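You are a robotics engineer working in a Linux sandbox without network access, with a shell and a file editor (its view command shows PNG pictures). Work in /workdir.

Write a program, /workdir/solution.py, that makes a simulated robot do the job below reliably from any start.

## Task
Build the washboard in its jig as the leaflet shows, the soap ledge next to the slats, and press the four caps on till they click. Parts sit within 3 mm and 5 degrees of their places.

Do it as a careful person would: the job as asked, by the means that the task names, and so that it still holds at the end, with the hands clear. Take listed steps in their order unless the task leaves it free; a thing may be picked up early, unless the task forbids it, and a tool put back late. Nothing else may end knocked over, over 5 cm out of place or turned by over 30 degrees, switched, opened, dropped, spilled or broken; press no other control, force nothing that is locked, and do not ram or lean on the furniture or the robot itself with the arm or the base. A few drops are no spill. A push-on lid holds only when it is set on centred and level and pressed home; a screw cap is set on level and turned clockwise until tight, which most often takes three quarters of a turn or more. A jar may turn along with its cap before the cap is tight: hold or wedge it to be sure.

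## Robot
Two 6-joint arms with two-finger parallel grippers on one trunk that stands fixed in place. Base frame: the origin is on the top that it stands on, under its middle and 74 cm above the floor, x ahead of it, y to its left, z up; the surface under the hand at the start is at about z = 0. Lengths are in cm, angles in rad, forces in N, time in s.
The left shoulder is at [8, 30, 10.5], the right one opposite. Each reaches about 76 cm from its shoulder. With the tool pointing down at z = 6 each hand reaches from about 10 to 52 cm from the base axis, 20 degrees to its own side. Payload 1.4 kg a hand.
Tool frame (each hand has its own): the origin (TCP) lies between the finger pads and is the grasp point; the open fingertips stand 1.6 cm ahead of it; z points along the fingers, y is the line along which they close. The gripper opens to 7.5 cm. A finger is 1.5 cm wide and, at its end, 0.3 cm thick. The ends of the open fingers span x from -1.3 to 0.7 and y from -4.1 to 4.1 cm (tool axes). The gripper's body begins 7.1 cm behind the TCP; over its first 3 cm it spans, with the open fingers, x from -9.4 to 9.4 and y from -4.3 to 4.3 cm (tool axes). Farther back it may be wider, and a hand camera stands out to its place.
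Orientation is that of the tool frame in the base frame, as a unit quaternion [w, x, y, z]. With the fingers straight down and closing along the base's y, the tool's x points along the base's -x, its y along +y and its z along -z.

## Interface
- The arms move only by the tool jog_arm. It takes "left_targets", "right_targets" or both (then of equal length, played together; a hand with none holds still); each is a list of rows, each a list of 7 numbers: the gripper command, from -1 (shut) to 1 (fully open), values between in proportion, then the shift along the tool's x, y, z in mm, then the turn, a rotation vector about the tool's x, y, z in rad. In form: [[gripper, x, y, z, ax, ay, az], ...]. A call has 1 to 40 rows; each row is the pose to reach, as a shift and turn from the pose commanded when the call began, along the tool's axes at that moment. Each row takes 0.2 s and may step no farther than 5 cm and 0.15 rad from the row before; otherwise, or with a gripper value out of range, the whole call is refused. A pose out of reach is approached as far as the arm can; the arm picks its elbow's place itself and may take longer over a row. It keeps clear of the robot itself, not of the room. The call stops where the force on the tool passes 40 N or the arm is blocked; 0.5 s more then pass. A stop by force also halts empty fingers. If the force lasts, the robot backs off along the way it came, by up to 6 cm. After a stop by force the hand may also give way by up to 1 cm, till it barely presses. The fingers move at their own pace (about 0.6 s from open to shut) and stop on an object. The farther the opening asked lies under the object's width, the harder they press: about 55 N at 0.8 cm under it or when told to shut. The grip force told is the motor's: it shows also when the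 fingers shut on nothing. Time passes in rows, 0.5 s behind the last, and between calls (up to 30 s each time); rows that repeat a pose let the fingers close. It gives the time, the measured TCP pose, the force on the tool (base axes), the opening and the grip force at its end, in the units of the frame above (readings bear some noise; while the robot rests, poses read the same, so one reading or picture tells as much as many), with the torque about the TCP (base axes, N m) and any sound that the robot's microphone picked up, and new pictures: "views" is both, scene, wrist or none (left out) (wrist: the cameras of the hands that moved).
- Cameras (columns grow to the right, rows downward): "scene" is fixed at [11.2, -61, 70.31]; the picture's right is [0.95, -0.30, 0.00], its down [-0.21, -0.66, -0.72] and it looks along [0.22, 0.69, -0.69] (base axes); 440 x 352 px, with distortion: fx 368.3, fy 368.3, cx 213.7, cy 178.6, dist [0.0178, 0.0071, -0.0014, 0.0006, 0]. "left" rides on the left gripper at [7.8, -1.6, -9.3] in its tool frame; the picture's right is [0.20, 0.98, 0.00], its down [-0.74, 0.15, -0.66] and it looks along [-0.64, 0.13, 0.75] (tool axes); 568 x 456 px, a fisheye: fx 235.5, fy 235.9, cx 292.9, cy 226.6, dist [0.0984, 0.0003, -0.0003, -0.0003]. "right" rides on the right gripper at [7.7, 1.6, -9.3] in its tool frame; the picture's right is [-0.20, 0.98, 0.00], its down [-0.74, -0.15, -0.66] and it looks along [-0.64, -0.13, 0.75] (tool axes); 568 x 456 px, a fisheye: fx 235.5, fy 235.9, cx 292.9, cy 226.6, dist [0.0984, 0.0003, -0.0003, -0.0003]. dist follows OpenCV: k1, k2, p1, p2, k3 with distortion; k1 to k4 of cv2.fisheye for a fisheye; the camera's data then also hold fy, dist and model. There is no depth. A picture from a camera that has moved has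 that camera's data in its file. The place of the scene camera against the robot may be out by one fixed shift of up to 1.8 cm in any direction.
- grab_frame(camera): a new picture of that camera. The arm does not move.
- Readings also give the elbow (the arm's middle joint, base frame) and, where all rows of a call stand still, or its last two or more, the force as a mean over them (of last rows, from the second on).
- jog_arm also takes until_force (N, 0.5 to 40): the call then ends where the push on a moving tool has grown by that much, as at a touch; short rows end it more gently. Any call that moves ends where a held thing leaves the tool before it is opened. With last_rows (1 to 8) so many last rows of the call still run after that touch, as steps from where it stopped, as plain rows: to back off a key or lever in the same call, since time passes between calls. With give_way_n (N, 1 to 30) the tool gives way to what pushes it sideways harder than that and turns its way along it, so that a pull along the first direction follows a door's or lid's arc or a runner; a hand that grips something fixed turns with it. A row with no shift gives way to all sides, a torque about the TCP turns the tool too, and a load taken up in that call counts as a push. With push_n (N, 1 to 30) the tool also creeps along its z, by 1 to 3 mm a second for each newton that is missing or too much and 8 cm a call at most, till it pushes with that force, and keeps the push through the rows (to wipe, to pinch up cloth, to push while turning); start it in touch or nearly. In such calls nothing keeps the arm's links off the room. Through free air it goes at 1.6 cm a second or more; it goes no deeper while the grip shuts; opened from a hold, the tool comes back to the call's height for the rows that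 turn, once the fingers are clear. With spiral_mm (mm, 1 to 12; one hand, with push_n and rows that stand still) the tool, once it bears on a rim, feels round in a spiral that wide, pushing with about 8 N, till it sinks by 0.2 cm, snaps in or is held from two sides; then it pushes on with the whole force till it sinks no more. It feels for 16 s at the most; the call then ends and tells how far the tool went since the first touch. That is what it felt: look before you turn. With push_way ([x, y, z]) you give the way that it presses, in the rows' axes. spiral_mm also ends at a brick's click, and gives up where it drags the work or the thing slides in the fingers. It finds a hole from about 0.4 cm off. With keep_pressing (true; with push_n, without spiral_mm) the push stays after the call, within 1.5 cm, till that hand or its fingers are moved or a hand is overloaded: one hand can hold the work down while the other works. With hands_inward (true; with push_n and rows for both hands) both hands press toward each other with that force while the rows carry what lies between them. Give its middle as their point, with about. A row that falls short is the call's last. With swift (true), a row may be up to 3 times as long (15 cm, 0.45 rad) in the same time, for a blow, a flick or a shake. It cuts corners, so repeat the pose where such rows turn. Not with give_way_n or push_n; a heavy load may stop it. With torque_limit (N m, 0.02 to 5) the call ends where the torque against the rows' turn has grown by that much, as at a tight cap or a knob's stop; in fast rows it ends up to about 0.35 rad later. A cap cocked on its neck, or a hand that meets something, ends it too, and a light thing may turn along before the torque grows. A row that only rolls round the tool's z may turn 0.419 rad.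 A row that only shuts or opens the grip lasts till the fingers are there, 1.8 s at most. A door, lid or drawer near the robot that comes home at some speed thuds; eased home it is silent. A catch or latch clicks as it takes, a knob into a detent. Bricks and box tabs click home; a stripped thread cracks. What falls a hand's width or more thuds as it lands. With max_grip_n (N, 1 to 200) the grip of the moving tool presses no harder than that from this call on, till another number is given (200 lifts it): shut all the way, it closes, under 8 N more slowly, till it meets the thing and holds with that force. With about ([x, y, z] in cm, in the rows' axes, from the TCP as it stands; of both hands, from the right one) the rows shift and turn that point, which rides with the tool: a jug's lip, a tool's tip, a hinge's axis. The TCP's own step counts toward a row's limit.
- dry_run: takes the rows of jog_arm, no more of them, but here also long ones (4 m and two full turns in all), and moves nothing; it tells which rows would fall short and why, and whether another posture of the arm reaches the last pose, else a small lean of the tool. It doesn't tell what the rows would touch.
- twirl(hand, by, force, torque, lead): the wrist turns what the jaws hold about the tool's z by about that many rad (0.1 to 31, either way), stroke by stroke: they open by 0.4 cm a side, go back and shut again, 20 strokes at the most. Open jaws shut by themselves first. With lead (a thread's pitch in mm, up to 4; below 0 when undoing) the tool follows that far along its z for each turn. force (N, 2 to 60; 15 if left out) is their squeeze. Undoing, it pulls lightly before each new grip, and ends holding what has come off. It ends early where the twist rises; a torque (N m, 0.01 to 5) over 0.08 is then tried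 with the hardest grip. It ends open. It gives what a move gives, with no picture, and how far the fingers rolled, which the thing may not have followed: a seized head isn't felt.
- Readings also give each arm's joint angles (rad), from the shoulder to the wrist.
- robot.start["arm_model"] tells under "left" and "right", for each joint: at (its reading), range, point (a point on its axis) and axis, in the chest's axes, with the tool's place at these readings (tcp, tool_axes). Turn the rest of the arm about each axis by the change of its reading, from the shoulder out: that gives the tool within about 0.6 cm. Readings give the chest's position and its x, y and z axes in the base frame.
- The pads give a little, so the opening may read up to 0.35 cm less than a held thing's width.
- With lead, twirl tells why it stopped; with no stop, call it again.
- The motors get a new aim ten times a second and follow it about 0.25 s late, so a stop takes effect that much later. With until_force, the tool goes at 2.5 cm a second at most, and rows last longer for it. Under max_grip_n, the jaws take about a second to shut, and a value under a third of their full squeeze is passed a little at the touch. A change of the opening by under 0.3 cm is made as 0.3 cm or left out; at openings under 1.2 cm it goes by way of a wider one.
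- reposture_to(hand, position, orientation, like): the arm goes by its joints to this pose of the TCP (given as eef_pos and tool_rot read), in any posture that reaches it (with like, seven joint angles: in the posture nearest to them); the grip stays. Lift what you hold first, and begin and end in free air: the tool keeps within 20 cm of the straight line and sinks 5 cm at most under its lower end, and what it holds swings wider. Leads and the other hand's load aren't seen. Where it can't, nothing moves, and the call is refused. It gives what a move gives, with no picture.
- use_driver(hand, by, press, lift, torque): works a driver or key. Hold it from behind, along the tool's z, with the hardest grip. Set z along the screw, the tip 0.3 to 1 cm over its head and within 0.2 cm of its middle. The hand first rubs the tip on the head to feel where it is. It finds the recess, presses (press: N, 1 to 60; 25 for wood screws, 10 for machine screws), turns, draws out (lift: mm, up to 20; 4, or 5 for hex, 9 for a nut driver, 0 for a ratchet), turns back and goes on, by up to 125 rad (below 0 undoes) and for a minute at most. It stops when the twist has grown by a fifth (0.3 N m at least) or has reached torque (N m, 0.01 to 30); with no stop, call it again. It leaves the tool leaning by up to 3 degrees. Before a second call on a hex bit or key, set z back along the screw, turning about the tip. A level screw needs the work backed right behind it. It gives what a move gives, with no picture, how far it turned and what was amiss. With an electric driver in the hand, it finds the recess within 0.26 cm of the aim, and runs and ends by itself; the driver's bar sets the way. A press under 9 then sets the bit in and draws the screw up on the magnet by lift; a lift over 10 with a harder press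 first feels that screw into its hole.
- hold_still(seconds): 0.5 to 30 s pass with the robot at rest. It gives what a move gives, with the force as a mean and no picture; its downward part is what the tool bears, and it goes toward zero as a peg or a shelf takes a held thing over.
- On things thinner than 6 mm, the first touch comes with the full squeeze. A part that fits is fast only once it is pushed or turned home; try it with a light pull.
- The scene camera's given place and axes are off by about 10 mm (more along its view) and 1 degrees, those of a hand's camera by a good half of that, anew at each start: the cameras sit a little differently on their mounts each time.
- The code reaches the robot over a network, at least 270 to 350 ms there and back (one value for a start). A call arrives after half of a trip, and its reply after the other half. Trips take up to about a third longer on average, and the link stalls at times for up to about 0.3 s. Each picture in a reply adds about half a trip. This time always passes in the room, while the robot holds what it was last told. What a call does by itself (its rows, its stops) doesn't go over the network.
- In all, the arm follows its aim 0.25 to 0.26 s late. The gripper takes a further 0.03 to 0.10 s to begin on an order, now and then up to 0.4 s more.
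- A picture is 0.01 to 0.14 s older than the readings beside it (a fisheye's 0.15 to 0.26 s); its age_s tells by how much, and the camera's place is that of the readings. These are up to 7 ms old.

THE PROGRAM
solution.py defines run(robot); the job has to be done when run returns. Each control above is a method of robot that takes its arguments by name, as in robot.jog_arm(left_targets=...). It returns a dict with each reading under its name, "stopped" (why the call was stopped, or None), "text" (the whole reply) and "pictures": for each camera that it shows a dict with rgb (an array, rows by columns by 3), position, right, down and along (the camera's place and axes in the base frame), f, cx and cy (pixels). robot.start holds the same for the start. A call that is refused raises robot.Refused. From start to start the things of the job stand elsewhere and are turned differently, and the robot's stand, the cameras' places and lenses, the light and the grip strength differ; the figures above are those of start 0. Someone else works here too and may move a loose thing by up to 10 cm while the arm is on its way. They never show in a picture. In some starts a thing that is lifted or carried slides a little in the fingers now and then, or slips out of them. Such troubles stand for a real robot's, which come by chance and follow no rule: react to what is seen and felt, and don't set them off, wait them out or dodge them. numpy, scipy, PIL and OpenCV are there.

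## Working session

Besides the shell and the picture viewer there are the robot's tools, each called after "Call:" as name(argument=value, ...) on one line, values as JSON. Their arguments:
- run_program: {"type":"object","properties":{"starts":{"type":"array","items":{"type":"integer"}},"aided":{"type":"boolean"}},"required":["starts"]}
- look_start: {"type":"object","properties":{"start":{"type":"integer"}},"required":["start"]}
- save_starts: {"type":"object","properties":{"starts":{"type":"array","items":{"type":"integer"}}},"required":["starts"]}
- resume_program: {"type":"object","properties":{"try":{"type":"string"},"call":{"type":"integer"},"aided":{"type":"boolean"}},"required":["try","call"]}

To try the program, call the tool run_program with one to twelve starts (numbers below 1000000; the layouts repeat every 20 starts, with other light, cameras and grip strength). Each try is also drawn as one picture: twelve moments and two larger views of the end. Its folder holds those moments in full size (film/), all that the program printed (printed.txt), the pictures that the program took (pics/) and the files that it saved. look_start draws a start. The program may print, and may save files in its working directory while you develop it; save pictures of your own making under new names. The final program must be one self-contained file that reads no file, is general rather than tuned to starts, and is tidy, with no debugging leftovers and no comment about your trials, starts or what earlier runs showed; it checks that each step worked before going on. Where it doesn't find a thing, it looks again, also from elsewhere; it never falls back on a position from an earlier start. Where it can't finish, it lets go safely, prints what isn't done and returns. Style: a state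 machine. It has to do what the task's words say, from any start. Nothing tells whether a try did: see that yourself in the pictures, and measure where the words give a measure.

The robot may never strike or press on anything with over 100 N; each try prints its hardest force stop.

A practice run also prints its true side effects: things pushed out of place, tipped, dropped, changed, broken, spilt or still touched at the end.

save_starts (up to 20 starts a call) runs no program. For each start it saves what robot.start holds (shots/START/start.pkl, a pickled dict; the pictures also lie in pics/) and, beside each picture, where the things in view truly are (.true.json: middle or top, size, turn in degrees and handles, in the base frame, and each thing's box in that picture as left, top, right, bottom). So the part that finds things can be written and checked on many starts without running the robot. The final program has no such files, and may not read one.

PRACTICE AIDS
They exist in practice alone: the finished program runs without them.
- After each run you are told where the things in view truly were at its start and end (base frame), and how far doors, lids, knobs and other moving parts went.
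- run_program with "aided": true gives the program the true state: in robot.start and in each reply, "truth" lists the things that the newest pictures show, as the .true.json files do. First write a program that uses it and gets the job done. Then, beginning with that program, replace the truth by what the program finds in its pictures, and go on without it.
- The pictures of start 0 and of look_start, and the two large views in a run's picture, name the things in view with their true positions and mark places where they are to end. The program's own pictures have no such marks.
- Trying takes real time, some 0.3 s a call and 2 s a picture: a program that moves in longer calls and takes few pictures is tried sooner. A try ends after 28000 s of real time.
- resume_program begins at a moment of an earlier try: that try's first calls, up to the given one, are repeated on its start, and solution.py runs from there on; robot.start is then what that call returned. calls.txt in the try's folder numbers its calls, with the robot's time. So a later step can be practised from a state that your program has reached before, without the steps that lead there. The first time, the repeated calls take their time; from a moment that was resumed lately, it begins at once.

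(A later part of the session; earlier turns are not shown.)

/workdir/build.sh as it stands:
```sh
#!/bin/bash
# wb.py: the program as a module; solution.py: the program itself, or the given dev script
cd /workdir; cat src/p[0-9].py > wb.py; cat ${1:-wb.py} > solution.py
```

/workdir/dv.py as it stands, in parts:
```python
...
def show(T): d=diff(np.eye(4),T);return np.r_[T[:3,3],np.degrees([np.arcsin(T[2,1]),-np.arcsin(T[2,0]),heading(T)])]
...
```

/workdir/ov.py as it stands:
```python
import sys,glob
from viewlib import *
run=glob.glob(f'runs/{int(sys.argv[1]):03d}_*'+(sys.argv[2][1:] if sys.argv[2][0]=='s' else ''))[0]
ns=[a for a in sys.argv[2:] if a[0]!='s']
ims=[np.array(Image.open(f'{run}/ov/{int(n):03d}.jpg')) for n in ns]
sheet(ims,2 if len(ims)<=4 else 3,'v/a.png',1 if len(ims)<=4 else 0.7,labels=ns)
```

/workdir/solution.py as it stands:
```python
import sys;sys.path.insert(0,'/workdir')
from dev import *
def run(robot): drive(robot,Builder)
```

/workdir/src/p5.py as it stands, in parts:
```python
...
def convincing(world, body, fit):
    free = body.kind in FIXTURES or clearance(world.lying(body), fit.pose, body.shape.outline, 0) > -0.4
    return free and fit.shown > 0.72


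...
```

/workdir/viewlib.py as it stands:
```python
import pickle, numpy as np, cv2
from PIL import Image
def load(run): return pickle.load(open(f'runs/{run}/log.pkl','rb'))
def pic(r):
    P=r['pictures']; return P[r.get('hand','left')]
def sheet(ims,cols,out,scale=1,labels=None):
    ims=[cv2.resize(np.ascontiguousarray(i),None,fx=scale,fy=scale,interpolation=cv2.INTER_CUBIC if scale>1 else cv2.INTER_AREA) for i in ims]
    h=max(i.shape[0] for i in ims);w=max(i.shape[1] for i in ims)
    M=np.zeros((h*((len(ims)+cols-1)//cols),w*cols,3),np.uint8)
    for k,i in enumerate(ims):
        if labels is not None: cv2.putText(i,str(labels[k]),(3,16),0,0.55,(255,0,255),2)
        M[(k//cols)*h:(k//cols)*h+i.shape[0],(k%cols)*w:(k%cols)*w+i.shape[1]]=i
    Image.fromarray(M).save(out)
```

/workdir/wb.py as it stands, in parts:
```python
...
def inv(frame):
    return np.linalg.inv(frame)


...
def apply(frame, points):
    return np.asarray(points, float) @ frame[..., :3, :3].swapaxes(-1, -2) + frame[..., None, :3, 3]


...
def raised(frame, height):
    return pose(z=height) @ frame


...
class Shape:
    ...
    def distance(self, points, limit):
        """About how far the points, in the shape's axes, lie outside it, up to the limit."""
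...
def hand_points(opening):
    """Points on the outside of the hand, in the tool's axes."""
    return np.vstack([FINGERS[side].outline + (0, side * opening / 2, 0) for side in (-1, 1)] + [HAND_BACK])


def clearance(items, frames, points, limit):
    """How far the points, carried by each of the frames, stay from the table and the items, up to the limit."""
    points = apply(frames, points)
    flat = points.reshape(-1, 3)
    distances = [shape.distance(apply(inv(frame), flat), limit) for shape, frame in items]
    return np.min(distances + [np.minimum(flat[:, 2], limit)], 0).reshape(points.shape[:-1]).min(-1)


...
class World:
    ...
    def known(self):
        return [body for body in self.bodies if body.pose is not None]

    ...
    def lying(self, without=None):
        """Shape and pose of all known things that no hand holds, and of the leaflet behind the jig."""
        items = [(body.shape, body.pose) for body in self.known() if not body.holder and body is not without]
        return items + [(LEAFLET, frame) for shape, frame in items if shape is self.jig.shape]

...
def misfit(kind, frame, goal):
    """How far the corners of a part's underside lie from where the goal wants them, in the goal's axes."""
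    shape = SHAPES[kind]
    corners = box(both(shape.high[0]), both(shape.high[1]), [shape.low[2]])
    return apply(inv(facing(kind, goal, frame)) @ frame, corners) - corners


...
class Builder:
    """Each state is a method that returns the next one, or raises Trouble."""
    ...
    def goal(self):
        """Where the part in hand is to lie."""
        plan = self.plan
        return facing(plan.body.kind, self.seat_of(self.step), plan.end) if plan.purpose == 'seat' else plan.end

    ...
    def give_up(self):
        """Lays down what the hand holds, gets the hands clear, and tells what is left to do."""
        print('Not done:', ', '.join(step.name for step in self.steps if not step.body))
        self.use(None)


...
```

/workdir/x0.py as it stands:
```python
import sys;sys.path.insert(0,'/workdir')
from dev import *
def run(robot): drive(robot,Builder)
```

View /workdir/v/a.png

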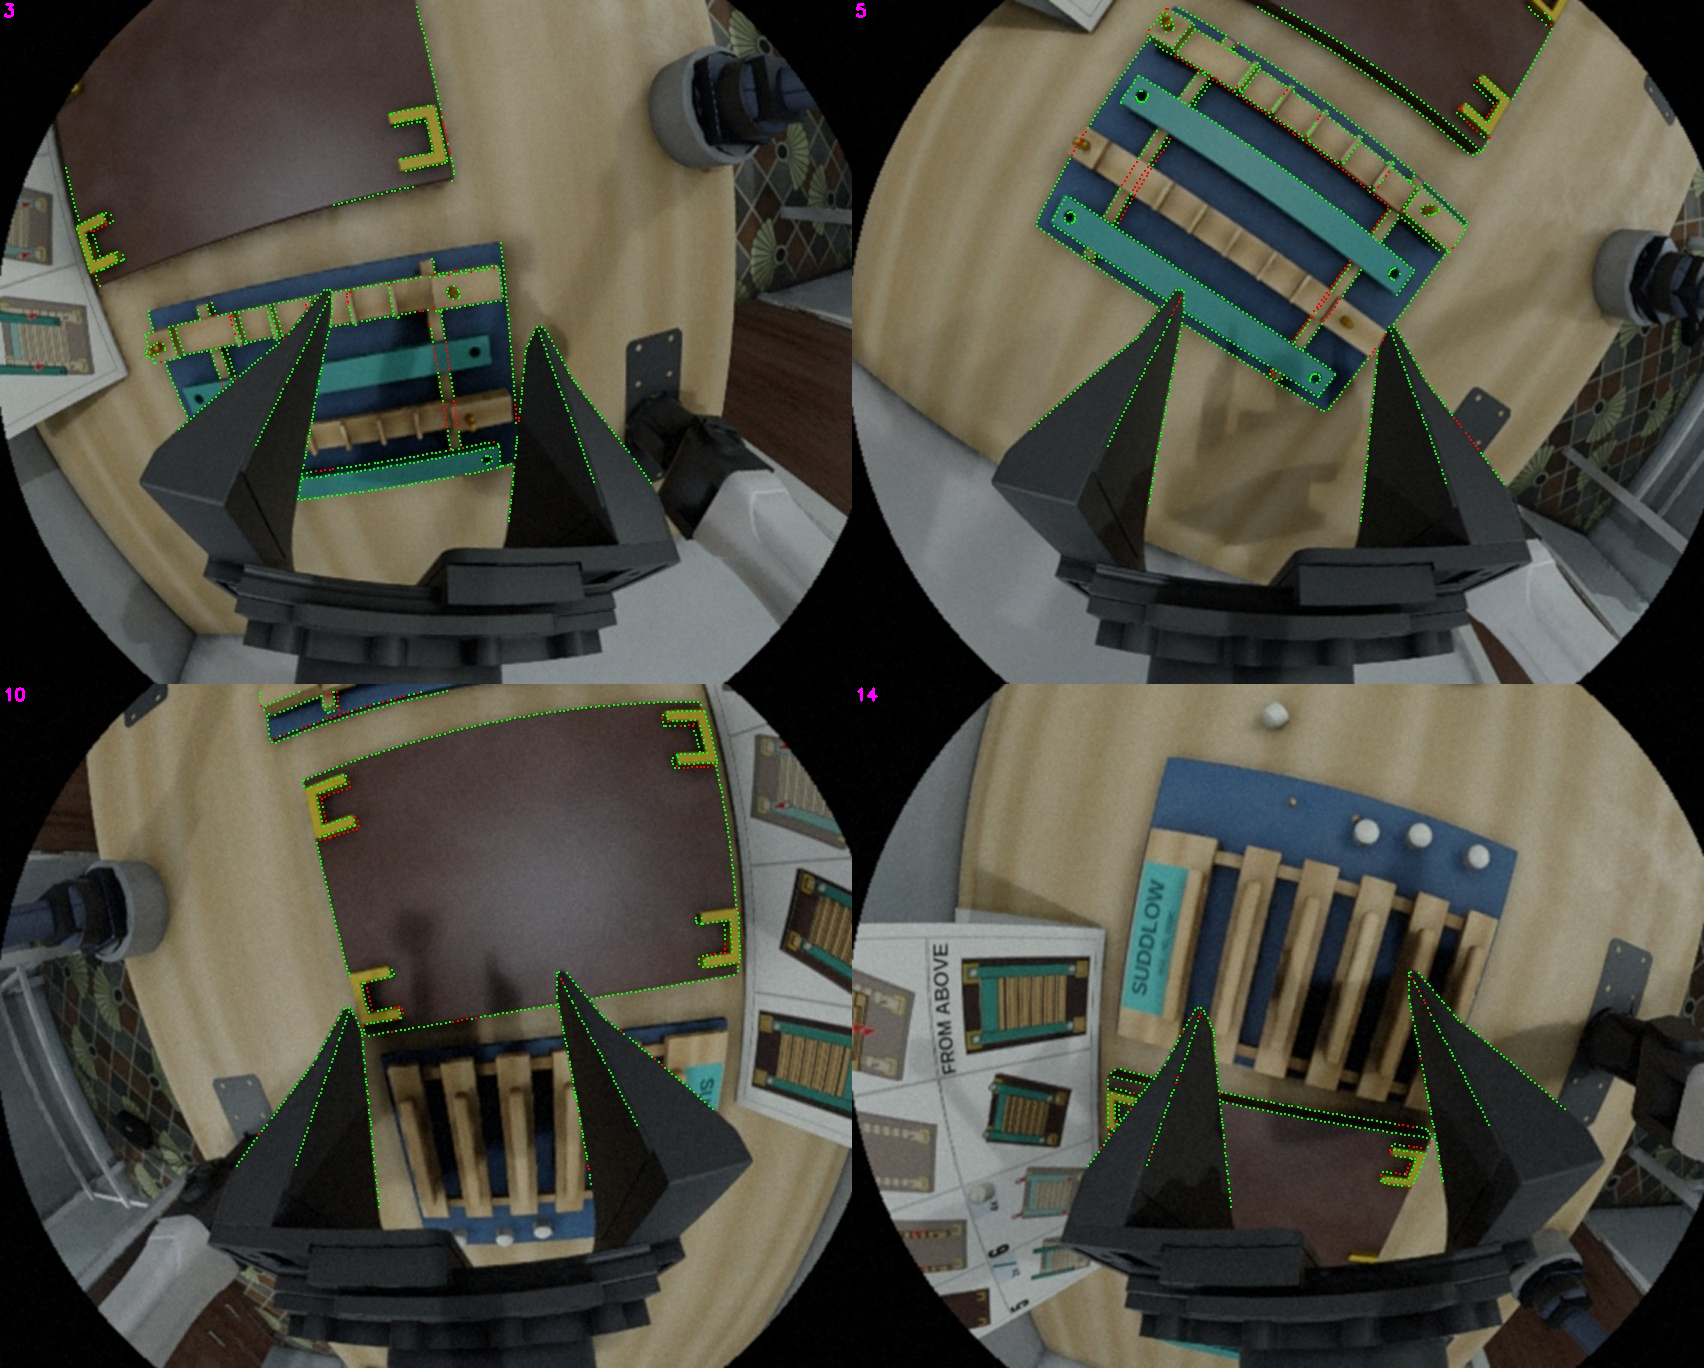

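```bash
cd /workdir && sed -i "s/fit.shown > 0.72/fit.shown > (0.4 if body is world.jig else 0.72)/" src/p5.py && ./build.sh x0.py && cat > sm.sh <<'E'
#!/bin/bash
# short summary of runs: sm.sh 014 [pattern]
for d in /workdir/runs/$1*; do echo "#### $(basename $d) $(grep -c '^reach' $d/dev.txt) reaches, $(tail -3 $d/dev.txt | grep -o 'finish.*\|give_up.*' | head -1)"; grep -h "TROUBLE\|LOSE\|RECONS\|relay\| tip at\|Error\|File " $d/dev.txt | sed 's/; the commanded pose is now the measured one//' | cut -c1-${W:-140} | uniq -c | sed 's/^ *//; s/   */ /g' | head -${2:-14}; done
E
chmod +x sm.sh
```

```text
(no output)
```

Call:
run_program(starts=[1,2])

```text
start 1: the program ran to its end; ended at 1624 s after 623 calls; force stops 8, the hardest at 43 N; side effects: wash jig was pushed out of place; shirt was pushed out of place; picture: runs/014_start1/film.png
truly, at the start (base frame, cm): notched stile middle [36.2, 20.9, 3.3], turned -93.0 degrees; cover strip middle [36.5, 26.0, 2.1], turned -93.0 degrees; notched stile middle [35.6, 10.5, 3.3], turned -93.0 degrees; cover strip middle [35.9, 15.7, 2.1], turned -93.0 degrees; ribbed slat middle [25.5, -28.9, 2.4], turned -93.0 degrees; ribbed slat middle [29.9, -29.1, 2.4], turned -93.0 degrees; ribbed slat middle [34.3, -29.4, 2.4], turned -93.0 degrees; ribbed slat middle [38.7, -29.6, 2.4], turned -93.0 degrees; ribbed slat middle [43.1, -29.8, 2.4], turned -93.0 degrees; name board middle [49.4, -30.2, 2.4], turned -93.0 degrees; stud cap middle [26.5, -41.8, 1.6], turned 87.0 degrees; stud cap middle [31.5, -42.0, 1.6], turned 87.0 degrees; stud cap middle [35.5, -41.2, 1.6], turned -38.0 degrees; stud cap middle [44.3, -49.6, 0.9], turned 143.0 degrees; stile board middle [36.1, 18.3, 0.8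], turned -93.0 degrees; teal t-shirt middle [32.2, -69.9, 3.5], its own corners (two of the hem, then the upper outer ends) [[34.7, -75.9, 0.1], [29.9, -70.8, 0.1], [33.3, -59.3, 0.1], [36.1, -67.5, 0.1]], the middle of its top edge [34.3, -68.3, 7.7], 17% lying open
truly, at the end (base frame, cm): notched stile middle [32.9, -17.3, 3.5], turned -122.0 degrees; cover strip middle [34.0, -18.0, 3.9], turned -122.0 degrees; notched stile middle [25.1, -29.6, 3.5], turned -122.0 degrees; cover strip middle [26.1, -30.2, 3.9], turned -122.0 degrees; ribbed slat middle [25.0, -21.0, 3.4], turned -122.0 degrees; ribbed slat middle [30.1, -24.1, 3.4], turned -123.0 degrees; ribbed slat middle [32.7, -25.7, 3.4], turned -123.0 degrees; ribbed slat middle [27.6, -22.5, 3.4], turned -123.0 degrees; ribbed slat middle [22.5, -19.4, 3.4], turned -122.0 degrees; name board middle [36.4, -28.1, 3.4], turned -122.0 degrees; stud cap middle [43.8, -24.1, 5.1], turned -44.0 degrees; stud cap middle [28.1, -74.6, 0.9], turned -175.0 degrees; washboard jig middle [29.0, -23.5, 1.3], turned -122.0 degrees; slat board middle [19.6, -57.0, 0.8], turned -113.0 degrees; stile board middle [36.1, 18.3, 0.8], turned -93.0 degrees; teal t-shirt middle [29.2, -76.7, 3.5], its own corners (two of the hem, then the upper outer ends) [[34.6, -79.5, 0.1], [27.8, -78.3, 0.1], [22.7, -71.8, 0.1], [30.7, -72.3, 0.1]], the middle of its top edge [30.7, -73.4, 6.7], 17% lying open

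start 2: the program ran to its end; ended at 1284 s after 499 calls; force stops 0; side effects: none; picture: runs/014_start2/film.png
truly, at the start (base frame, cm): notched stile middle [27.5, 23.7, 3.3], turned 86.0 degrees; cover strip middle [36.9, 28.7, 2.1], turned -90.0 degrees; notched stile middle [36.9, 13.1, 3.3], turned -90.0 degrees; cover strip middle [36.9, 18.3, 2.1], turned -90.0 degrees; ribbed slat middle [26.2, -30.0, 2.4], turned -90.0 degrees; ribbed slat middle [30.6, -30.0, 2.4], turned -90.0 degrees; ribbed slat middle [35.0, -30.0, 2.4], turned -90.0 degrees; ribbed slat middle [39.4, -30.0, 2.4], turned -90.0 degrees; ribbed slat middle [43.8, -30.0, 2.4], turned -90.0 degrees; name board middle [50.1, -30.0, 2.4], turned -90.0 degrees; stud cap middle [27.8, -42.8, 1.6], turned 90.0 degrees; stud cap middle [32.8, -42.8, 1.6], turned 90.0 degrees; stud cap middle [37.8, -42.8, 1.6], turned 90.0 degrees; stud cap middle [42.8, -42.8, 1.6], turned 90.0 degrees; slat board middle [38.8, -33.0, 0.8], turned -90.0 degrees; stile board middle [36.9, 20.9, 0.8], turned -90.0 degrees
truly, at the end (base frame, cm): notched stile middle [38.5, 0.3, 3.5], turned -90.0 degrees; cover strip middle [39.6, 0.3, 3.9], turned -90.0 degrees; notched stile middle [38.6, -14.3, 3.5], turned -90.0 degrees; cover strip middle [39.8, -14.4, 3.9], turned -90.0 degrees; ribbed slat middle [36.8, -6.9, 3.4], turned -90.0 degrees; ribbed slat middle [42.8, -7.0, 3.4], turned -90.0 degrees; ribbed slat middle [39.8, -6.9, 3.4], turned -90.0 degrees; ribbed slat middle [33.8, -7.0, 3.4], turned -90.0 degrees; ribbed slat middle [30.8, -7.0, 3.4], turned -90.0 degrees; name board middle [47.3, -7.0, 3.4], turned -90.0 degrees; stud cap middle [51.4, -14.3,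 5.1], turned 89.0 degrees; stud cap middle [28.1, 0.3, 5.1], turned 89.0 degrees; stud cap middle [51.3, 0.3, 5.1], turned 91.0 degrees; stud cap middle [28.2, -14.3, 5.1], turned 89.0 degrees; slat board middle [38.8, -33.0, 0.8], turned -90.0 degrees; teal t-shirt middle [32.2, -69.9, 3.5], its own corners (two of the hem, then the upper outer ends) [[34.7, -75.9, 0.1], [29.9, -70.8, 0.1], [33.3, -59.3, 0.1], [36.1, -67.5, 0.1]], the middle of its top edge [34.3, -68.3, 7.7], 17% lying open
```

```bash
cd /workdir; ./sm.sh 014 30
```

```text
#### 014_start1 25 reaches, give_up 622 
1 RECONSIDER slat [ 24.8 -30.1 1.7 -0.2 -0.8 86.8] n142 s0.82
1 RECONSIDER slat [ 24.9 -29.1 1.7 -0.2 0.1 86.8] n155 s0.77
1 TROUBLE slat 5, lower: the part does not go in
3 TROUBLE slat 5, grip: the fingers missed the part
1 RECONSIDER slat [16.3 -7. 0.4 -0.1 -0.7 89.3] n98 s0.76
1 TROUBLE the left strip, carry: stopped in row 11 (left hand): the held thing left the tool
1 LOSE strip [37.3 15. 6.2 0.2 0.2 -2.6] n131 s0.82
2 TROUBLE the left strip, lower: the part does not go in
1 LOSE cap [ 25.8 -41.9 1.5 -0.1 0.1 0. ] n57 s0.18
1 TROUBLE the far left cap, carry: the place is out of reach
1 TROUBLE the far left cap, press: the cap did not click
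1 LOSE slat board [ 37.4 -32.8 0. 0. -0. -3. ] n371 s0.17
1 LOSE cap [ 43.5 -49.9 1. 0.1 0. -120. ] n24 s0.09
1 LOSE cap [ 25.8 -42. 2. -0. -0. 0. ] n19 s0.20
1 LOSE cap [ 30.8 -42.3 1.6 -0.1 -0.3 0. ] n18 s0.22
1 TROUBLE the far left cap, grip: the fingers missed the part
1 TROUBLE the far left cap, carry: the place is out of reach
1 TROUBLE the far left cap, lower: stopped in row 14 (right hand): the force on the tool passed its limit at 40 N (the readings are from af
1 TROUBLE the far left cap, align: stopped in row 7 (right hand): the force on the tool passed its limit at 40 N (the readings are from aft
1 TROUBLE the far left cap, align: stopped in row 9 (right hand): the force on the tool passed its limit at 40 N (the readings are from aft
1 TROUBLE the far left cap, lower: stopped in row 4 (right hand): the force on the tool passed its limit at 40 N (the readings are from aft
1 TROUBLE the far left cap, align: stopped in row 7 (right hand): the force on the tool passed its limit at 40 N (the readings are from aft
1 TROUBLE the far left cap, lower: stopped in row 23 (right hand): the force on the tool passed its limit at 40 N (the readings are from af
1 TROUBLE the far left cap, align: stopped in row 8 (right hand): the force on the tool passed its limit at 40 N (the readings are from aft
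1 LOSE cap [ 45.2 -23.4 4.7 7.8 5.8 -74. ] n18 s0.35
1 LOSE cap [ 16. -55.2 1.5 -0. 0. -0. ] n0 s0.00
1 TROUBLE the far left cap, find: stopped in row 18 (right hand): the force on the tool passed its limit at 43 N (the readings are from aft
1 TROUBLE Not done: the far left cap, the near left cap, the far right cap, the near right cap
#### 014_start2 18 reaches, finish 498 cpu 148
1 == the left stile left relay at [ 28.8 23.3 1.6 -0.2 0. 174.6] cost 1.0 grip [ 5.9 -0. 1.9 0. -8. 180. ] t 158.0
1 RECONSIDER name board [ 50.3 -31.1 1.7 1.7 -0.7 -91.3] n248 s0.73
1 == the right strip left relay at [38.1 17.6 1.6 -0.1 0. -0.9] cost 0.4 grip [-4.1 0. 1.9 -0. -8. 0. ] t 619.7
2 TROUBLE the far left cap, lower: the part does not go in
1 TROUBLE The washboard is built.
```

```bash
cd /workdir && cat > lg.sh <<'E'
#!/bin/bash
# lg.sh RUN from to : the looks and events between two call numbers
awk -v a=$2 -v b=$3 '/^[a-z_]+ [0-9]+/{n=$2; st=$1; next} /^   look/{n=$2; $1=substr(st,1,5)} n>=a&&n<=b{print}' /workdir/runs/$1*/dev.txt | sed 's/; the commanded pose is now the measured one//; s/  */ /g; s/\[ /[/g; s/ \]/]/g; s/0\.\([0-9]\)/.\1/g; s/ jig n/ j/' | cut -c1-${W:-130}
E
chmod +x lg.sh; grep -n "^reach\|^==" runs/014_start1/dev.txt | grep -A1 "slat 5\|left strip\|cap" | cut -d: -f2- | cut -c1-40 | tr '\n' ' '
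```

```text
== slat 5 right seat at [ 42.6 -28.1   1 reach 178 cpu 69 == slat 5 right seat at [16.2 -6.   0.3  reach 221 cpu 79 == slat 5 right seat at [16.2 -6.   0.3  reach 232 cpu 81 == slat 5 right seat at [16.2 -6.   0.3  reach 241 cpu 82 == slat 5 right seat at [16.3 -6.   0.3  reach 250 cpu 83 -- == the left strip left seat at [36.2 25. reach 295 cpu 93 == the left strip left seat at [36.1 18. reach 311 cpu 95 == the left strip left seat at [46.1 32. reach 353 cpu 104 == the left strip left seat at [46.2 32. reach 390 cpu 112 == the far left cap right seat at [ 34.8 reach 409 cpu 117 == the far left cap right seat at [ 40.3 reach 435 cpu 128 == the far left cap right seat at [ 44.2 reach 510 cpu 170 == the far left cap right seat at [ 44.4 reach 522 cpu 174 == the far left cap right seat at [ 45.2 reach 602 cpu 206 == the far left cap right seat at [ 16.  reach 615 cpu 216 
```

```bash
cd /workdir && ./lg.sh 014_start1 178 232; echo ...; ./lg.sh 014_start1 311 335;  echo ...; ./lg.sh 014_start1 409 440
```

```text
check 178 r slat n117 s.66 off [.09 -0. -0. -.2 -.06 .16] j278 s.80
== slat 5 right seat at [42.6 -28.1 1.6 -.6 -.1 86.9] cost .7 grip [-.1 0. 2.7 -0. -8. -0.] t 47.7
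reach 180 r slat n169 s.76 off [1.36 .14 4.21 -.38 .82 .21] j245 s.77
reach 182 r slat n151 s.77 off [.26 .07 2.05 -.09 -.15 -.01] j197 s.79
reach 184 r slat n152 s.75 off [.1 .1 .01 .07 -.32 .09] j176 s.78
carry 187 r slat n139 s.79 off [-21.49 -12.47 .14 -.24 .34 -3.08] G [-.09 0. -0. -.03 -.6 -.09] j202 s.78
carry 189 r slat n110 s.63 off [-.1 .04 2.29 .13 .2 -.06] G [-.09 .01 -.02 -.02 -.73 -.07] j231 s.80
align 191 r slat n104 s.68 off [-.17 -.01 .93 .03 1.89 0.] G [-.33 0. -.09 -.02 1.21 -.07] j257 s.81
align 193 r slat n104 s.54 off [.01 .06 1.17 .11 .08 .02] G [-.35 0. -.11 -.03 1.03 -.08] j245 s.81
lower 195 r slat n106 s.56 off [-.15 -.03 .53 -.62 .16 .02] G [-.36 0. -.13 -.05 .93 -.02] j253 s.80
align 197 r slat n85 s.61 off [0. .06 .98 .28 0. .24] G [-.36 .01 -.15 -.05 .85 -.01] j241 s.81
lower 199 r slat n108 s.56 off [-.03 -.05 .49 -.44 .12 -.13] G [-.36 .01 -.16 -.05 .88 .01] j245 s.79
align 201 r slat n111 s.65 off [.07 -.05 1.07 -.09 .03 -.09] G [-.37 0. -.16 -.06 .94 .02] j238 s.80
lower 203 r slat n98 s.53 off [.04 -.09 .5 -.47 -.11 -.38] G [-.37 .01 -.16 -.07 .9 .03] j248 s.79
align 205 r slat n107 s.68 off [-.01 -.06 1.07 .07 .1 -.22] G [-.38 0. -.16 -.07 .96 .03] j247 s.79
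lower 207 r slat n112 s.59 off [-.1 -.05 .47 -.07 .26 -.13] G [-.38 .01 -.16 -.07 .96 .04] j246 s.79
 TROUBLE slat 5, lower: the part does not go in
carry 209 r slat n64 s.68 off [-1.28 -14.25 3.97 .22 1.23 .03] G [0. .01 -.15 -.01 .58 .04] j251 s.80
carry 211 r slat n77 s.60 off [.04 -.06 1.82 -.27 -.15 .19] G [0. 0. -.2 -.01 .28 .05] j374 s.63
align 213 r slat n76 s.65 off [.06 -.15 .57 -.02 .08 .04] G [0. -0. -.2 -.01 .3 .04] j368 s.61
align 215 r slat n77 s.65 off [-.06 -.04 .6 .04 .11 -.18] G [-.01 -0. -.2 -0. .28 .03] j373 s.62
lower 217 r slat n77 s.64 off [.02 -.16 .39 -.26 -.18 -.32] G [-.01 -0. -.2 -.01 .29 .02] j368 s.61
check 221 r slat n88 s.69 off [-.01 -.19 .31 -.08 .08 -.32] j330 s.65
== slat 5 right seat at [16.2 -6. .3 -.1 .1 89.5] cost .6 grip [-.1 -0. 2.7 -0. -8. -0.] t 585.3
reach 223 r slat n87 s.71 off [.59 -.04 3.94 .09 -.14 -.1] j327 s.65
reach 225 r slat n83 s.64 off [.18 .02 1.95 -.04 -.34 -.19] j368 s.61
reach 227 r slat n86 s.57 off [.22 .03 .11 -.11 .17 -.03] j341 s.60
reach 229 r slat n84 s.59 off [-.08 .01 -.12 .11 -.37 -.03] j340 s.59
 TROUBLE slat 5, grip: the fingers missed the part
== slat 5 right seat at [16.2 -6. .3 .2 .1 89.5] cost .6 grip [-.1 0. 2.7 0. -8. -0.] t 609.7
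...
find 311 l
 found strip [36.1 18.9 1.4 5.5 2.4 1.] n181 s.84
== the left strip left seat at [36.1 18.9 1.4 5.5 2.4 1.] cost 1.9 grip [-4.7 0. 2. 0. -30. 0.] t 792.9
reach 314 l strip n208 s.74 off [2.13 -.32 3.36 -.46 -2.42 1.16] j136 s.70
reach 316 l strip n199 s.73 off [1.08 -.17 1.71 1.85 .02 -1.23] j104 s.78
reach 318 l strip n220 s.68 off [-.06 .33 .07 3.6 -.28 -1.97] j93 s.81
reach 320 l strip n149 s.75 off [-.06 -.01 -.11 .34 -.14 -.08] j97 s.80
carry 323 l strip n146 s.73 off [-3.6 18.71 -.66 .88 .68 .73] G [.03 0. .14 -.15 -.05 -.18] j113 s.77
carry 325 l strip n160 s.66 off [-.17 .14 3.03 .37 .03 -.36] G [.03 -.01 .14 -.19 -.08 -.19] j39 s.74
align 327 l strip n160 s.66 off [-.17 .03 1.95 .35 .25 -.08] G [.03 -.01 .14 -.2 -.12 -.2] j44 s.75
align 329 l strip n159 s.67 off [.01 .07 1.95 .14 -.01 .04] G [.03 -.01 .15 -.22 -.14 -.19] j40 s.72
lower 331 l strip n156 s.70 off [.13 -.21 1.27 -.92 -.14 .02] G [-.02 -.03 .15 -.23 .36 -.1] j50 s.73
align 333 l strip n154 s.69 off [.02 .04 1.94 -0. .1 0.] G [-.01 -.03 .16 -.23 .31 -.11] j40 s.73
lower 335 l strip n126 s.61 off [.03 -.09 .7 -.45 -.34 -0.] G [-.01 -.02 .16 -.27 .27 -.14] j71 s.65
...
check 409 l strip n132 s.72 off [-.04 -.08 .1 -.23 .13 .03] j96 s.78
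== the far left cap right seat at [34.8 -41.5 1.5 -0. -.3 -60.] cost 1.4 grip [0. -.6 1.3 -0. -24. 90.] t 1046.6
reach 412 r cap n45 s.79 off [1.85 .17 3.72 -.68 .35 -.55] j71 s.80
reach 414 r cap n44 s.78 off [1.13 -.08 1.67 -.19 .54 -.02] j49 s.69
reach 416 r cap n49 s.70 off [.07 .08 -.08 -.26 -.16 -.03] j36 s.66
 LOSE cap [25.8 -41.9 1.5 -.1 .1 0.] n57 s.18
carry 419 r cap n37 s.63 off [28.21 -34.6 -2.04 -.66 -.1 0.] G [-.01 -.07 .15 .15 .06 -0.] j50 s.72
 TROUBLE the far left cap, carry: the place is out of reach
carry 421 r cap n35 s.56 off [9.76 -11.87 2.55 -.7 .16 -0.] G [-0. 0. 0. .03 .14 -0.] j58 s.75
carry 423 r cap n35 s.65 off [-.16 .02 1.84 .15 -.13 -0.] G [-.01 .01 0. .08 .23 -0.] j166 s.82
align 425 r cap n35 s.68 off [.06 .13 .46 .06 -.04 -0.] G [-.01 .01 0. .13 .28 -.01] j155 s.83
align 427 r cap n35 s.67 off [-.06 .06 .65 .11 .11 0.] G [-.01 .01 0. .17 .39 -.01] j155 s.82
lower 429 r cap n36 s.62 off [.01 .33 .04 .67 .11 0.] G [-.01 .01 0. .23 .5 -.01] j147 s.83
check 433 r cap n45 s.83 off [0. .34 .07 .93 .17 0.] j192 s.81
find 435 r
 found cap [25.8 -42. 2. -0. -0. 0.] n19 s.77
== the far left cap right seat at [4.3 -26.8 1.6 .9 .2 -6.4] cost 1.4 grip [-0. -.6 1.3 0. -24. 90.] t 1116.4
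reach 437 r cap n44 s.83 off [1.62 -.01 3.76 -.24 -.41 -.23] j189 s.82
reach 439 r cap n45 s.83 off [.96 -.07 1.68 .04 .32 .05] j163 s.83
```

```bash
cd /workdir && ./lg.sh 014_start1 441 515 | cut -c1-110; python ov.py 14 s1 189 191 195 333 335 419
```

```text
reach 441 r cap n49 s.76 off [.01 -.04 -.06 -.05 -.97 -.07] j150 s.83
carry 444 r cap n34 s.66 off [18.13 -22.5 -2.34 1.02 .42 0.] G [0. -.01 .07 1.02 .08 -0.] j160 s.83
carry 446 r cap n26 s.70 off [-.08 -.33 1.92 -.42 .09 -0.] G [-0. -.01 .07 1.05 .08 -0.] j188 s.65
align 448 r cap n30 s.78 off [-.19 .08 1.17 -.02 .05 -0.] G [-0. -.01 .06 1.09 .1 -0.] j193 s.62
align 450 r cap n30 s.77 off [.01 .04 1.32 .08 .19 0.] G [-0. -.01 .06 1.1 .13 -0.] j191 s.61
 !! 451 None snap
lower 452 r cap n32 s.58 off [-0. -.07 .09 -.02 .09 -0.] G [0. -.01 .07 1.14 .07 -0.] j116 s.62
 TROUBLE the far left cap, press: the cap did not click
carry 465 r cap n30 s.69 off [-18.23 22.71 4.09 -.33 -.02 0.] G [.01 0. 0. .03 -.03 -0.] j116 s.56
carry 467 r cap n22 s.63 off [.16 4.33 4.18 1.14 -.55 -.05] G [.01 .01 0. .06 -.09 -0.] j195 s.18
align 469 r cap n22 s.62 off [.15 4.32 3.96 1.93 -.71 -.07] G [.01 .01 .01 .09 -.1 -0.] j190 s.18
align 471 r cap n23 s.54 off [.16 4.3 3.85 1.72 -.71 -.07] G [.01 .01 .01 .11 -.16 -0.] j194 s.18
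lower 473 r cap n25 s.45 off [.27 4.17 3.03 1.4 -.96 -.09] G [.01 .02 .01 .11 -.22 -0.] j183 s.14
 LOSE slat board [37.4 -32.8 0. 0. -0. -3.] n371 s.17
 LOSE cap [43.5 -49.9 1. .1 0. -120.] n24 s.09
check 477 r cap n25 s.48 off [.19 4.18 3. 1.51 -1.05 -.1] j143 s.21
 LOSE cap [25.8 -42. 2. -0. -0. 0.] n19 s.20
 LOSE cap [3.8 -42.3 1.6 -.1 -.3 0.] n18 s.22
find 480 r
 found slat board [25.7 -48.9 0. 0. -0. -24.4] n349 s.80
 found cap [11.8 -53. 1.9 -0. 0. -0.] n18 s.81
find 482 r
find 484 r
find 486 r
find 488 r
find 490 r
find 492 r
find 494 r
find 496 r
 found cap [16. -55.3 1.5 0. 0. -0.] n23 s.83
find 498 r
find 500 r
find 502 r
find 504 r
find 506 r
find 510 r
== the far left cap right seat at [44.2 -24.4 4.8 1.1 -1. -58.4] cost 1.4 grip [0. -.6 1.3 -0. -24. 90.] t 131
reach 513 r cap n24 s.69 off [-5.48 .04 2.02 -.73 -14.19 -3.06] j192 s.19
reach 515 r cap n28 s.68 off [-5.78 -.48 .66 0. -13.41 -3.14] j171 s.19
```

View /workdir/v/a.png

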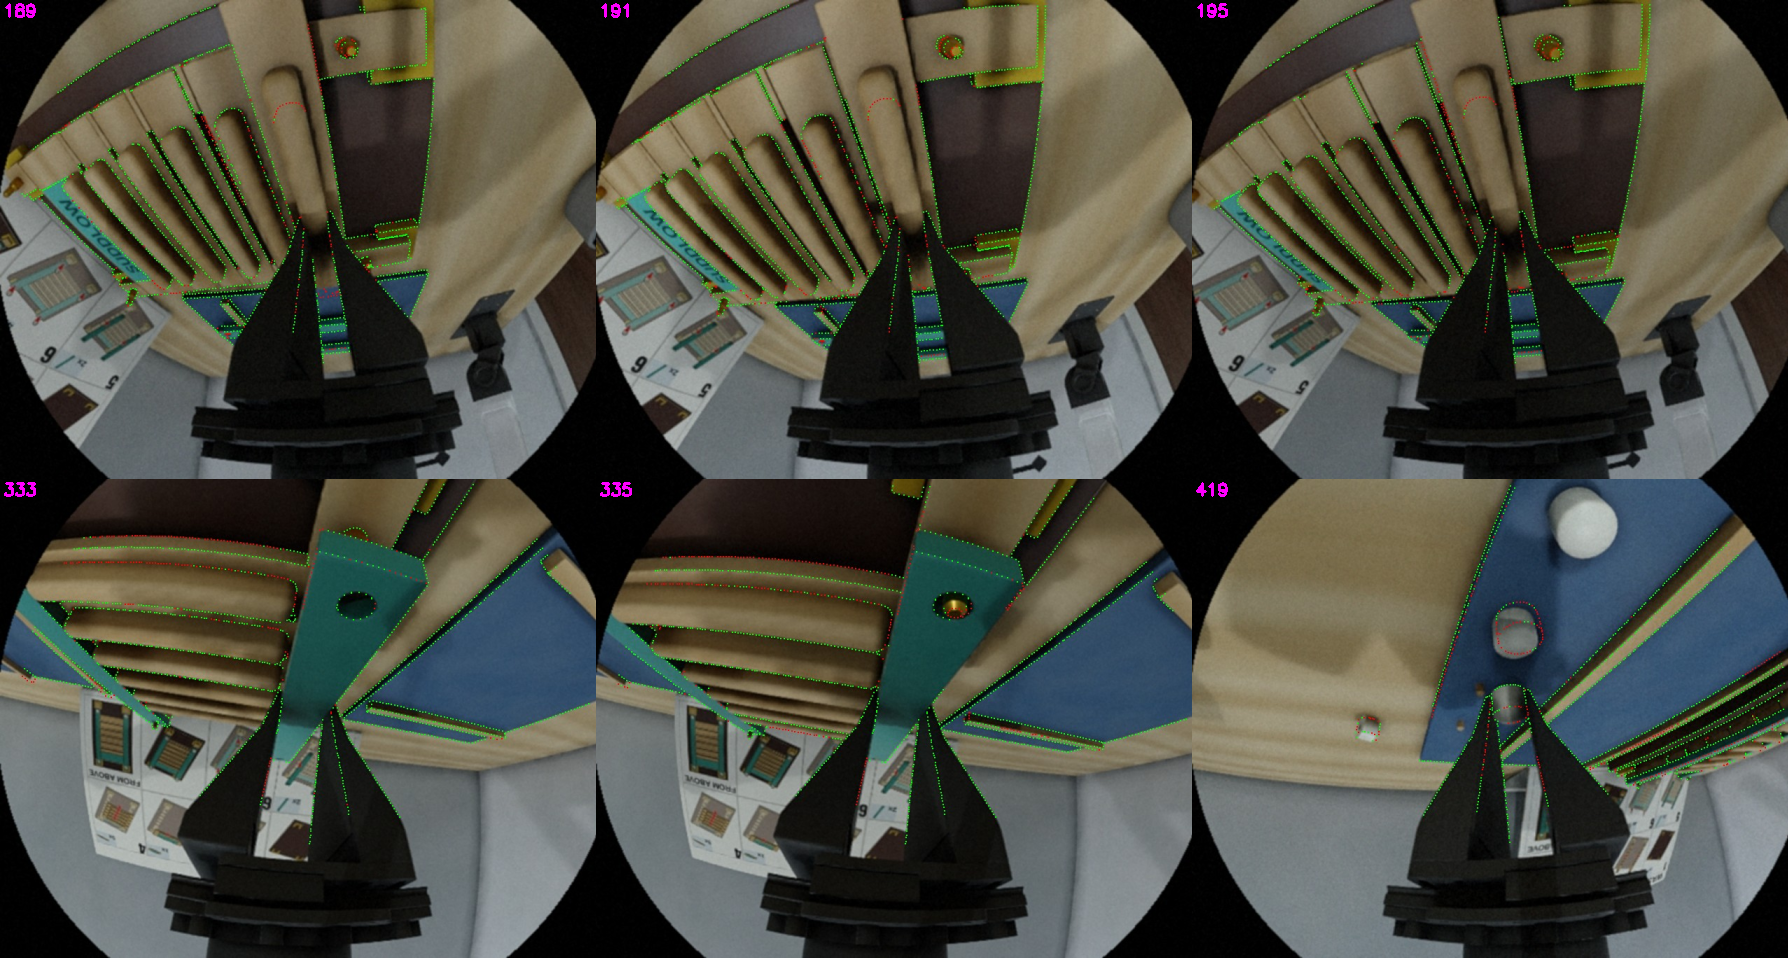

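```bash
cd /workdir && cat > z3.py <<'E'
from dv import *
import wb
def ck(run,n):
    name,d=pickle.load(open(f'runs/{run}/ck/{n}.pkl','rb'));B=Builder.__new__(Builder);B.__dict__.update(d);return B
if __name__=='__main__':
  for n in (331,335,339):
    B=ck('014_start1',n);W=B.world;a=B.arm;b=B.plan.body
    H=hand_points(2.3)
    print(n,'z',misfit('strip',b.place,B.goal())[:,2],'clear now',clearance(W.lying(),a.tool,H,1).round(2),'at goal',clearance(W.lying(),raised(B.goal(),.4)@inv(b.pose),H,1).round(2),'cmd-read',(a.command-a.read)[:3,3],'push',a.push)
    P=apply(a.tool,H)
    for o in W.known():
        if not o.holder:
            d=o.shape.distance(apply(inv(o.pose),P),1)
            if d.min()<.15: print('   ',o.kind,show(o.pose),d.min().round(2),H[d.argmin()])
E
python z3.py; ./lg.sh 014_start1 336 409 | grep "lower\|==\|check"; ./lg.sh 014_start2 0 999 | grep "lower.*\(strip\|cap\)\|==.*\(strip\|cap\)\|!!"
```

```text
331 z [1.26 1.22 1.32 1.28] clear now 0.71 at goal 0.24 cmd-read [ 0.    0.07 -0.76] push 3.2
335 z [0.64 0.62 0.79 0.77] clear now 0.38 at goal 0.24 cmd-read [ 0.11 -0.02 -0.22] push 1.7
339 z [2.04 2.05 2.04 2.05] clear now 1.0 at goal 0.24 cmd-read [ 0.09 -0.09  0.31] push -0.6
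lower 341 l strip n134 s.66 off [0. -.05 .69 -.43 -.18 -.01] G [-.01 -.02 .16 -.3 .25 -.13] j58 s.73
 TROUBLE the left strip, lower: the part does not go in
lower 349 l strip n133 s.71 off [.05 -.16 .02 -.2 -.36 .01] G [.02 -0. -.01 .01 .01 -.05] j8 s.83
check 353 l strip n155 s.75 off [.06 -.17 -.03 -.07 .12 .03] j27 s.72
== the left strip left seat at [46.1 32.8 -0. -.1 .1 -.3] cost 2.0 grip [-4.7 0. 2. -0. -30. 0.] t 904.3
lower 370 l strip n145 s.70 off [-.05 -.07 .53 -.27 -.77 .18] G [-.15 -.04 -.06 .11 -.33 -.15] j107 s.76
lower 376 l strip n133 s.73 off [.17 -.22 1.33 -.8 -1.14 -.01] G [-.13 -.04 -.08 .08 -.48 -.25] j72 s.56
 TROUBLE the left strip, lower: the part does not go in
lower 386 l strip n153 s.73 off [.2 -.11 .03 -.16 -.01 -.1] G [.03 0. -.04 -.09 .27 -.01] j7 s.82
check 390 l strip n148 s.76 off [.24 -.11 .03 -.25 .25 -.06] j19 s.77
== the left strip left seat at [46.2 32.9 0. -.2 .3 -.4] cost 1.7 grip [-4.7 0. 2. 0. -30. -0.] t 100.8
lower 405 l strip n129 s.77 off [.01 -.05 .55 -.29 -.37 .02] G [-.01 .01 .01 .12 -.16 .05] j104 s.75
check 409 l strip n132 s.72 off [-.04 -.08 .1 -.23 .13 .03] j96 s.78
== the far left cap right seat at [34.8 -41.5 1.5 -0. -.3 -60.] cost 1.4 grip [0. -.6 1.3 -0. -24. 90.] t 1046.6
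== the right strip left relay at [38.1 17.6 1.6 -.1 0. -.9] cost .4 grip [-4.1 0. 1.9 -0. -8. 0.] t 619.7
lower 251 l strip n184 s.70 off [0. -.22 -.08 -.54 -.05 .02] G [-.09 -.03 -.04 .04 .1 -.5] j270 s.51
== the right strip right seat at [31. 5.8 -0. -.4 .2 -.8] cost 1.5 grip [-4.7 -0. 2. -0. -30. 0.] t 676.7
lower 273 r strip n215 s.65 off [-.03 .06 .28 .07 .4 .02] G [.03 .06 .05 -.65 .56 -.44] j92 s.74
== the left strip left seat at [38.2 28. 1.5 -.2 .1 -.9] cost 1.5 grip [-4.7 0. 2. -0. -30. -0.] t 734.0
lower 297 l strip n208 s.68 off [.11 -.26 1.35 -.68 .14 .11] G [-.17 -.04 .01 .14 -.14 .34] j28 s.65
lower 301 l strip n183 s.61 off [-.09 -.12 .6 -.19 -.26 -.13] G [-.17 -.05 .03 .25 -.21 .24] j87 s.58
== the far left cap right seat at [37.8 -43.6 1.5 -.2 -.1 -0.] cost 1.5 grip [-.6 -.4 1.3 -0. -30. 30.] t 803.6
lower 325 r cap n29 s.55 off [.41 .37 .89 .98 -1.89 -.02] G [-.1 -.06 -0. -.04 -.23 0.] j180 s.73
lower 331 r cap n29 s.61 off [.48 .35 .9 1.11 -1.84 -.02] G [-.13 -.06 .02 -.03 -.38 0.] j176 s.73
lower 337 r cap n30 s.57 off [.32 .51 .92 1.12 -1.68 -.02] G [-.14 -.07 .03 -.04 -.42 0.] j174 s.74
lower 343 r cap n30 s.53 off [.33 .34 .92 1.02 -1.52 -.01] G [-.16 -.07 .04 -.07 -.47 0.] j180 s.73
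lower 351 r cap n30 s.66 off [.39 .05 .04 .27 -.99 -0.] G [-.02 -.01 0. .07 -.12 0.] j193 s.75
== the far left cap right seat at [46.4 -27. 1.6 .6 -.9 -1.3] cost 1.4 grip [-.6 -.4 1.3 0. -30. 30.] t 934.6
lower 374 r cap n21 s.62 off [.4 .17 .87 .8 -1.65 -.01] G [.18 .1 .12 .2 -.44 -0.] j182 s.71
lower 380 r cap n21 s.60 off [.61 .14 .89 1.01 -1.84 -.02] G [.16 .1 .13 .21 -.75 -0.] j182 s.72
lower 390 r cap n24 s.65 off [.12 -.08 .03 .01 -.3 -0.] G [-.01 -.01 0. .09 -0. 0.] j194 s.76
== the far left cap right seat at [46.1 -27.1 1.5 .3 -.2 -1.4] cost 1.4 grip [-.6 -.4 1.3 -0. -30. 30.] t 1032.4
lower 413 r cap n27 s.52 off [.04 .06 .18 .35 -.84 -0.] G [-.12 -.06 .22 -.02 -.27 0.] j112 s.72
 !! 416 None snap
== the near left cap right seat at [32.8 -43.5 1.5 .1 -.4 0.] cost .6 grip [-.1 -.1 1.3 -0. -8. 30.] t 1095.2
lower 441 r cap n39 s.68 off [-.03 .06 .19 .16 -2.34 -0.] G [-.09 -.03 .11 -.01 -2.16 0.] j395 s.51
 !! 443 None snap
== the far right cap right seat at [27.8 -43.3 1.6 -.1 .2 -0.] cost .8 grip [-.3 -.1 1.3 0. -16. 15.] t 1162.6
lower 466 r cap n35 s.65 off [-.34 .01 .26 -.04 1.97 -0.] G [-.4 .01 .22 -.09 3.81 0.] j170 s.74
 !! 468 None snap
== the near right cap right seat at [42.7 -43.7 1.6 -.1 -.1 -0.] cost .5 grip [-.1 -0. 1.3 0. -8. 15.] t 1222.6
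lower 491 r cap n37 s.59 off [-.08 .11 .25 .35 -.71 -0.] G [-.01 .02 .18 .01 .81 -0.] j479 s.51
 !! 492 None snap
```

```bash
cd /workdir && python - <<'E'
from dv import *
L=load('014_start1')
print([(i,r['right_width']) for i,(n,k,r) in enumerate(L) if 229<=i<=260 and n=='jog_arm' and r['right_gripper_force']>20])
ims=[]
for i in (221,229):
    im=L[i][2]['pictures']['right']['rgb'];ims.append(cv2.resize(im[0:330,150:450],None,fx=2,fy=2,interpolation=cv2.INTER_CUBIC))
L=load('014_start2')
for i in (321,323):
    im=np.array(Image.open('runs/014_start2/ov/%d.jpg'%i));ims.append(cv2.resize(im[170:500,280:580],None,fx=2,fy=2,interpolation=cv2.INTER_CUBIC))
sheet(ims,4,'v/a.png',.8)
E
```

```text
[(230, 2.47), (239, 2.47), (248, 2.47), (257, 1.1), (258, 1.1), (260, 1.1)]
```

View /workdir/v/a.png

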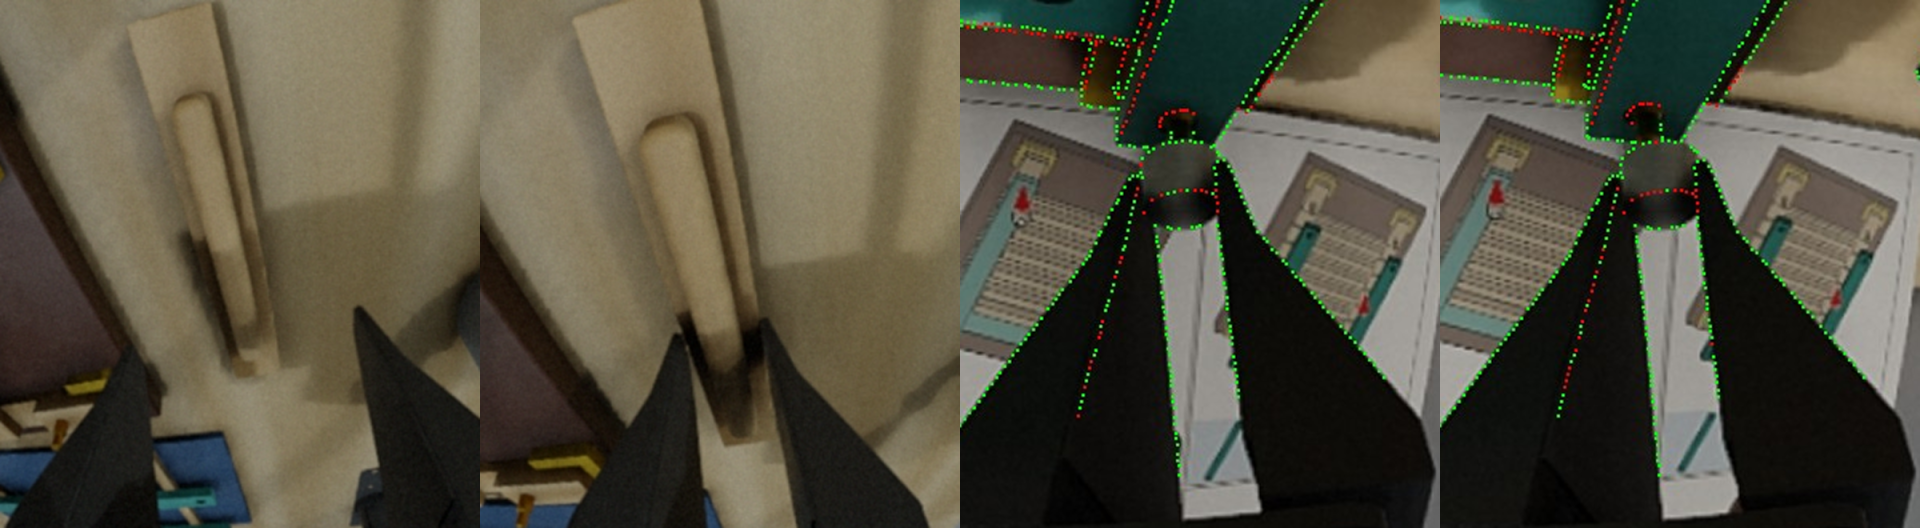

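```bash
cd /workdir && python ov.py 14 s2 305 319 323 325; ./lg.sh 014_start2 305 326
```

```text
check 305 l strip n123 s.72 off [-.17 -.15 .25 .13 .57 -.18] j95 s.79
== the far left cap right seat at [37.8 -43.6 1.5 -.2 -.1 -0.] cost 1.5 grip [-.6 -.4 1.3 -0. -30. 30.] t 803.6
reach 308 r cap n39 s.77 off [2.6 -.01 3.66 -.31 .45 -.18] j103 s.73
reach 310 r cap n33 s.78 off [1.23 .09 1.57 -.12 .3 -.36] j47 s.63
reach 312 r cap n39 s.63 off [-.03 .14 .06 -0. .17 -.28] j47 s.59
reach 314 r cap n41 s.59 off [.09 .01 -.01 .04 .09 .05] j44 s.56
carry 317 r cap n28 s.59 off [-14.45 -42.87 -2.43 .08 .15 0.] G [-.08 -.04 -.04 -.06 .06 -0.] j51 s.61
carry 319 r cap n27 s.61 off [-.15 -.21 2.37 .05 .05 0.] G [-.08 -.05 -.03 -.06 -.03 -0.] j175 s.73
align 321 r cap n29 s.62 off [.17 -.04 .95 -.03 -.19 0.] G [-.09 -.05 -.02 -.06 -.15 0.] j183 s.70
align 323 r cap n28 s.58 off [-.04 .16 1.28 .01 -.32 -0.] G [-.09 -.05 -.01 -.05 -.2 0.] j181 s.74
lower 325 r cap n29 s.55 off [.41 .37 .89 .98 -1.89 -.02] G [-.1 -.06 -0. -.04 -.23 0.] j180 s.73
```

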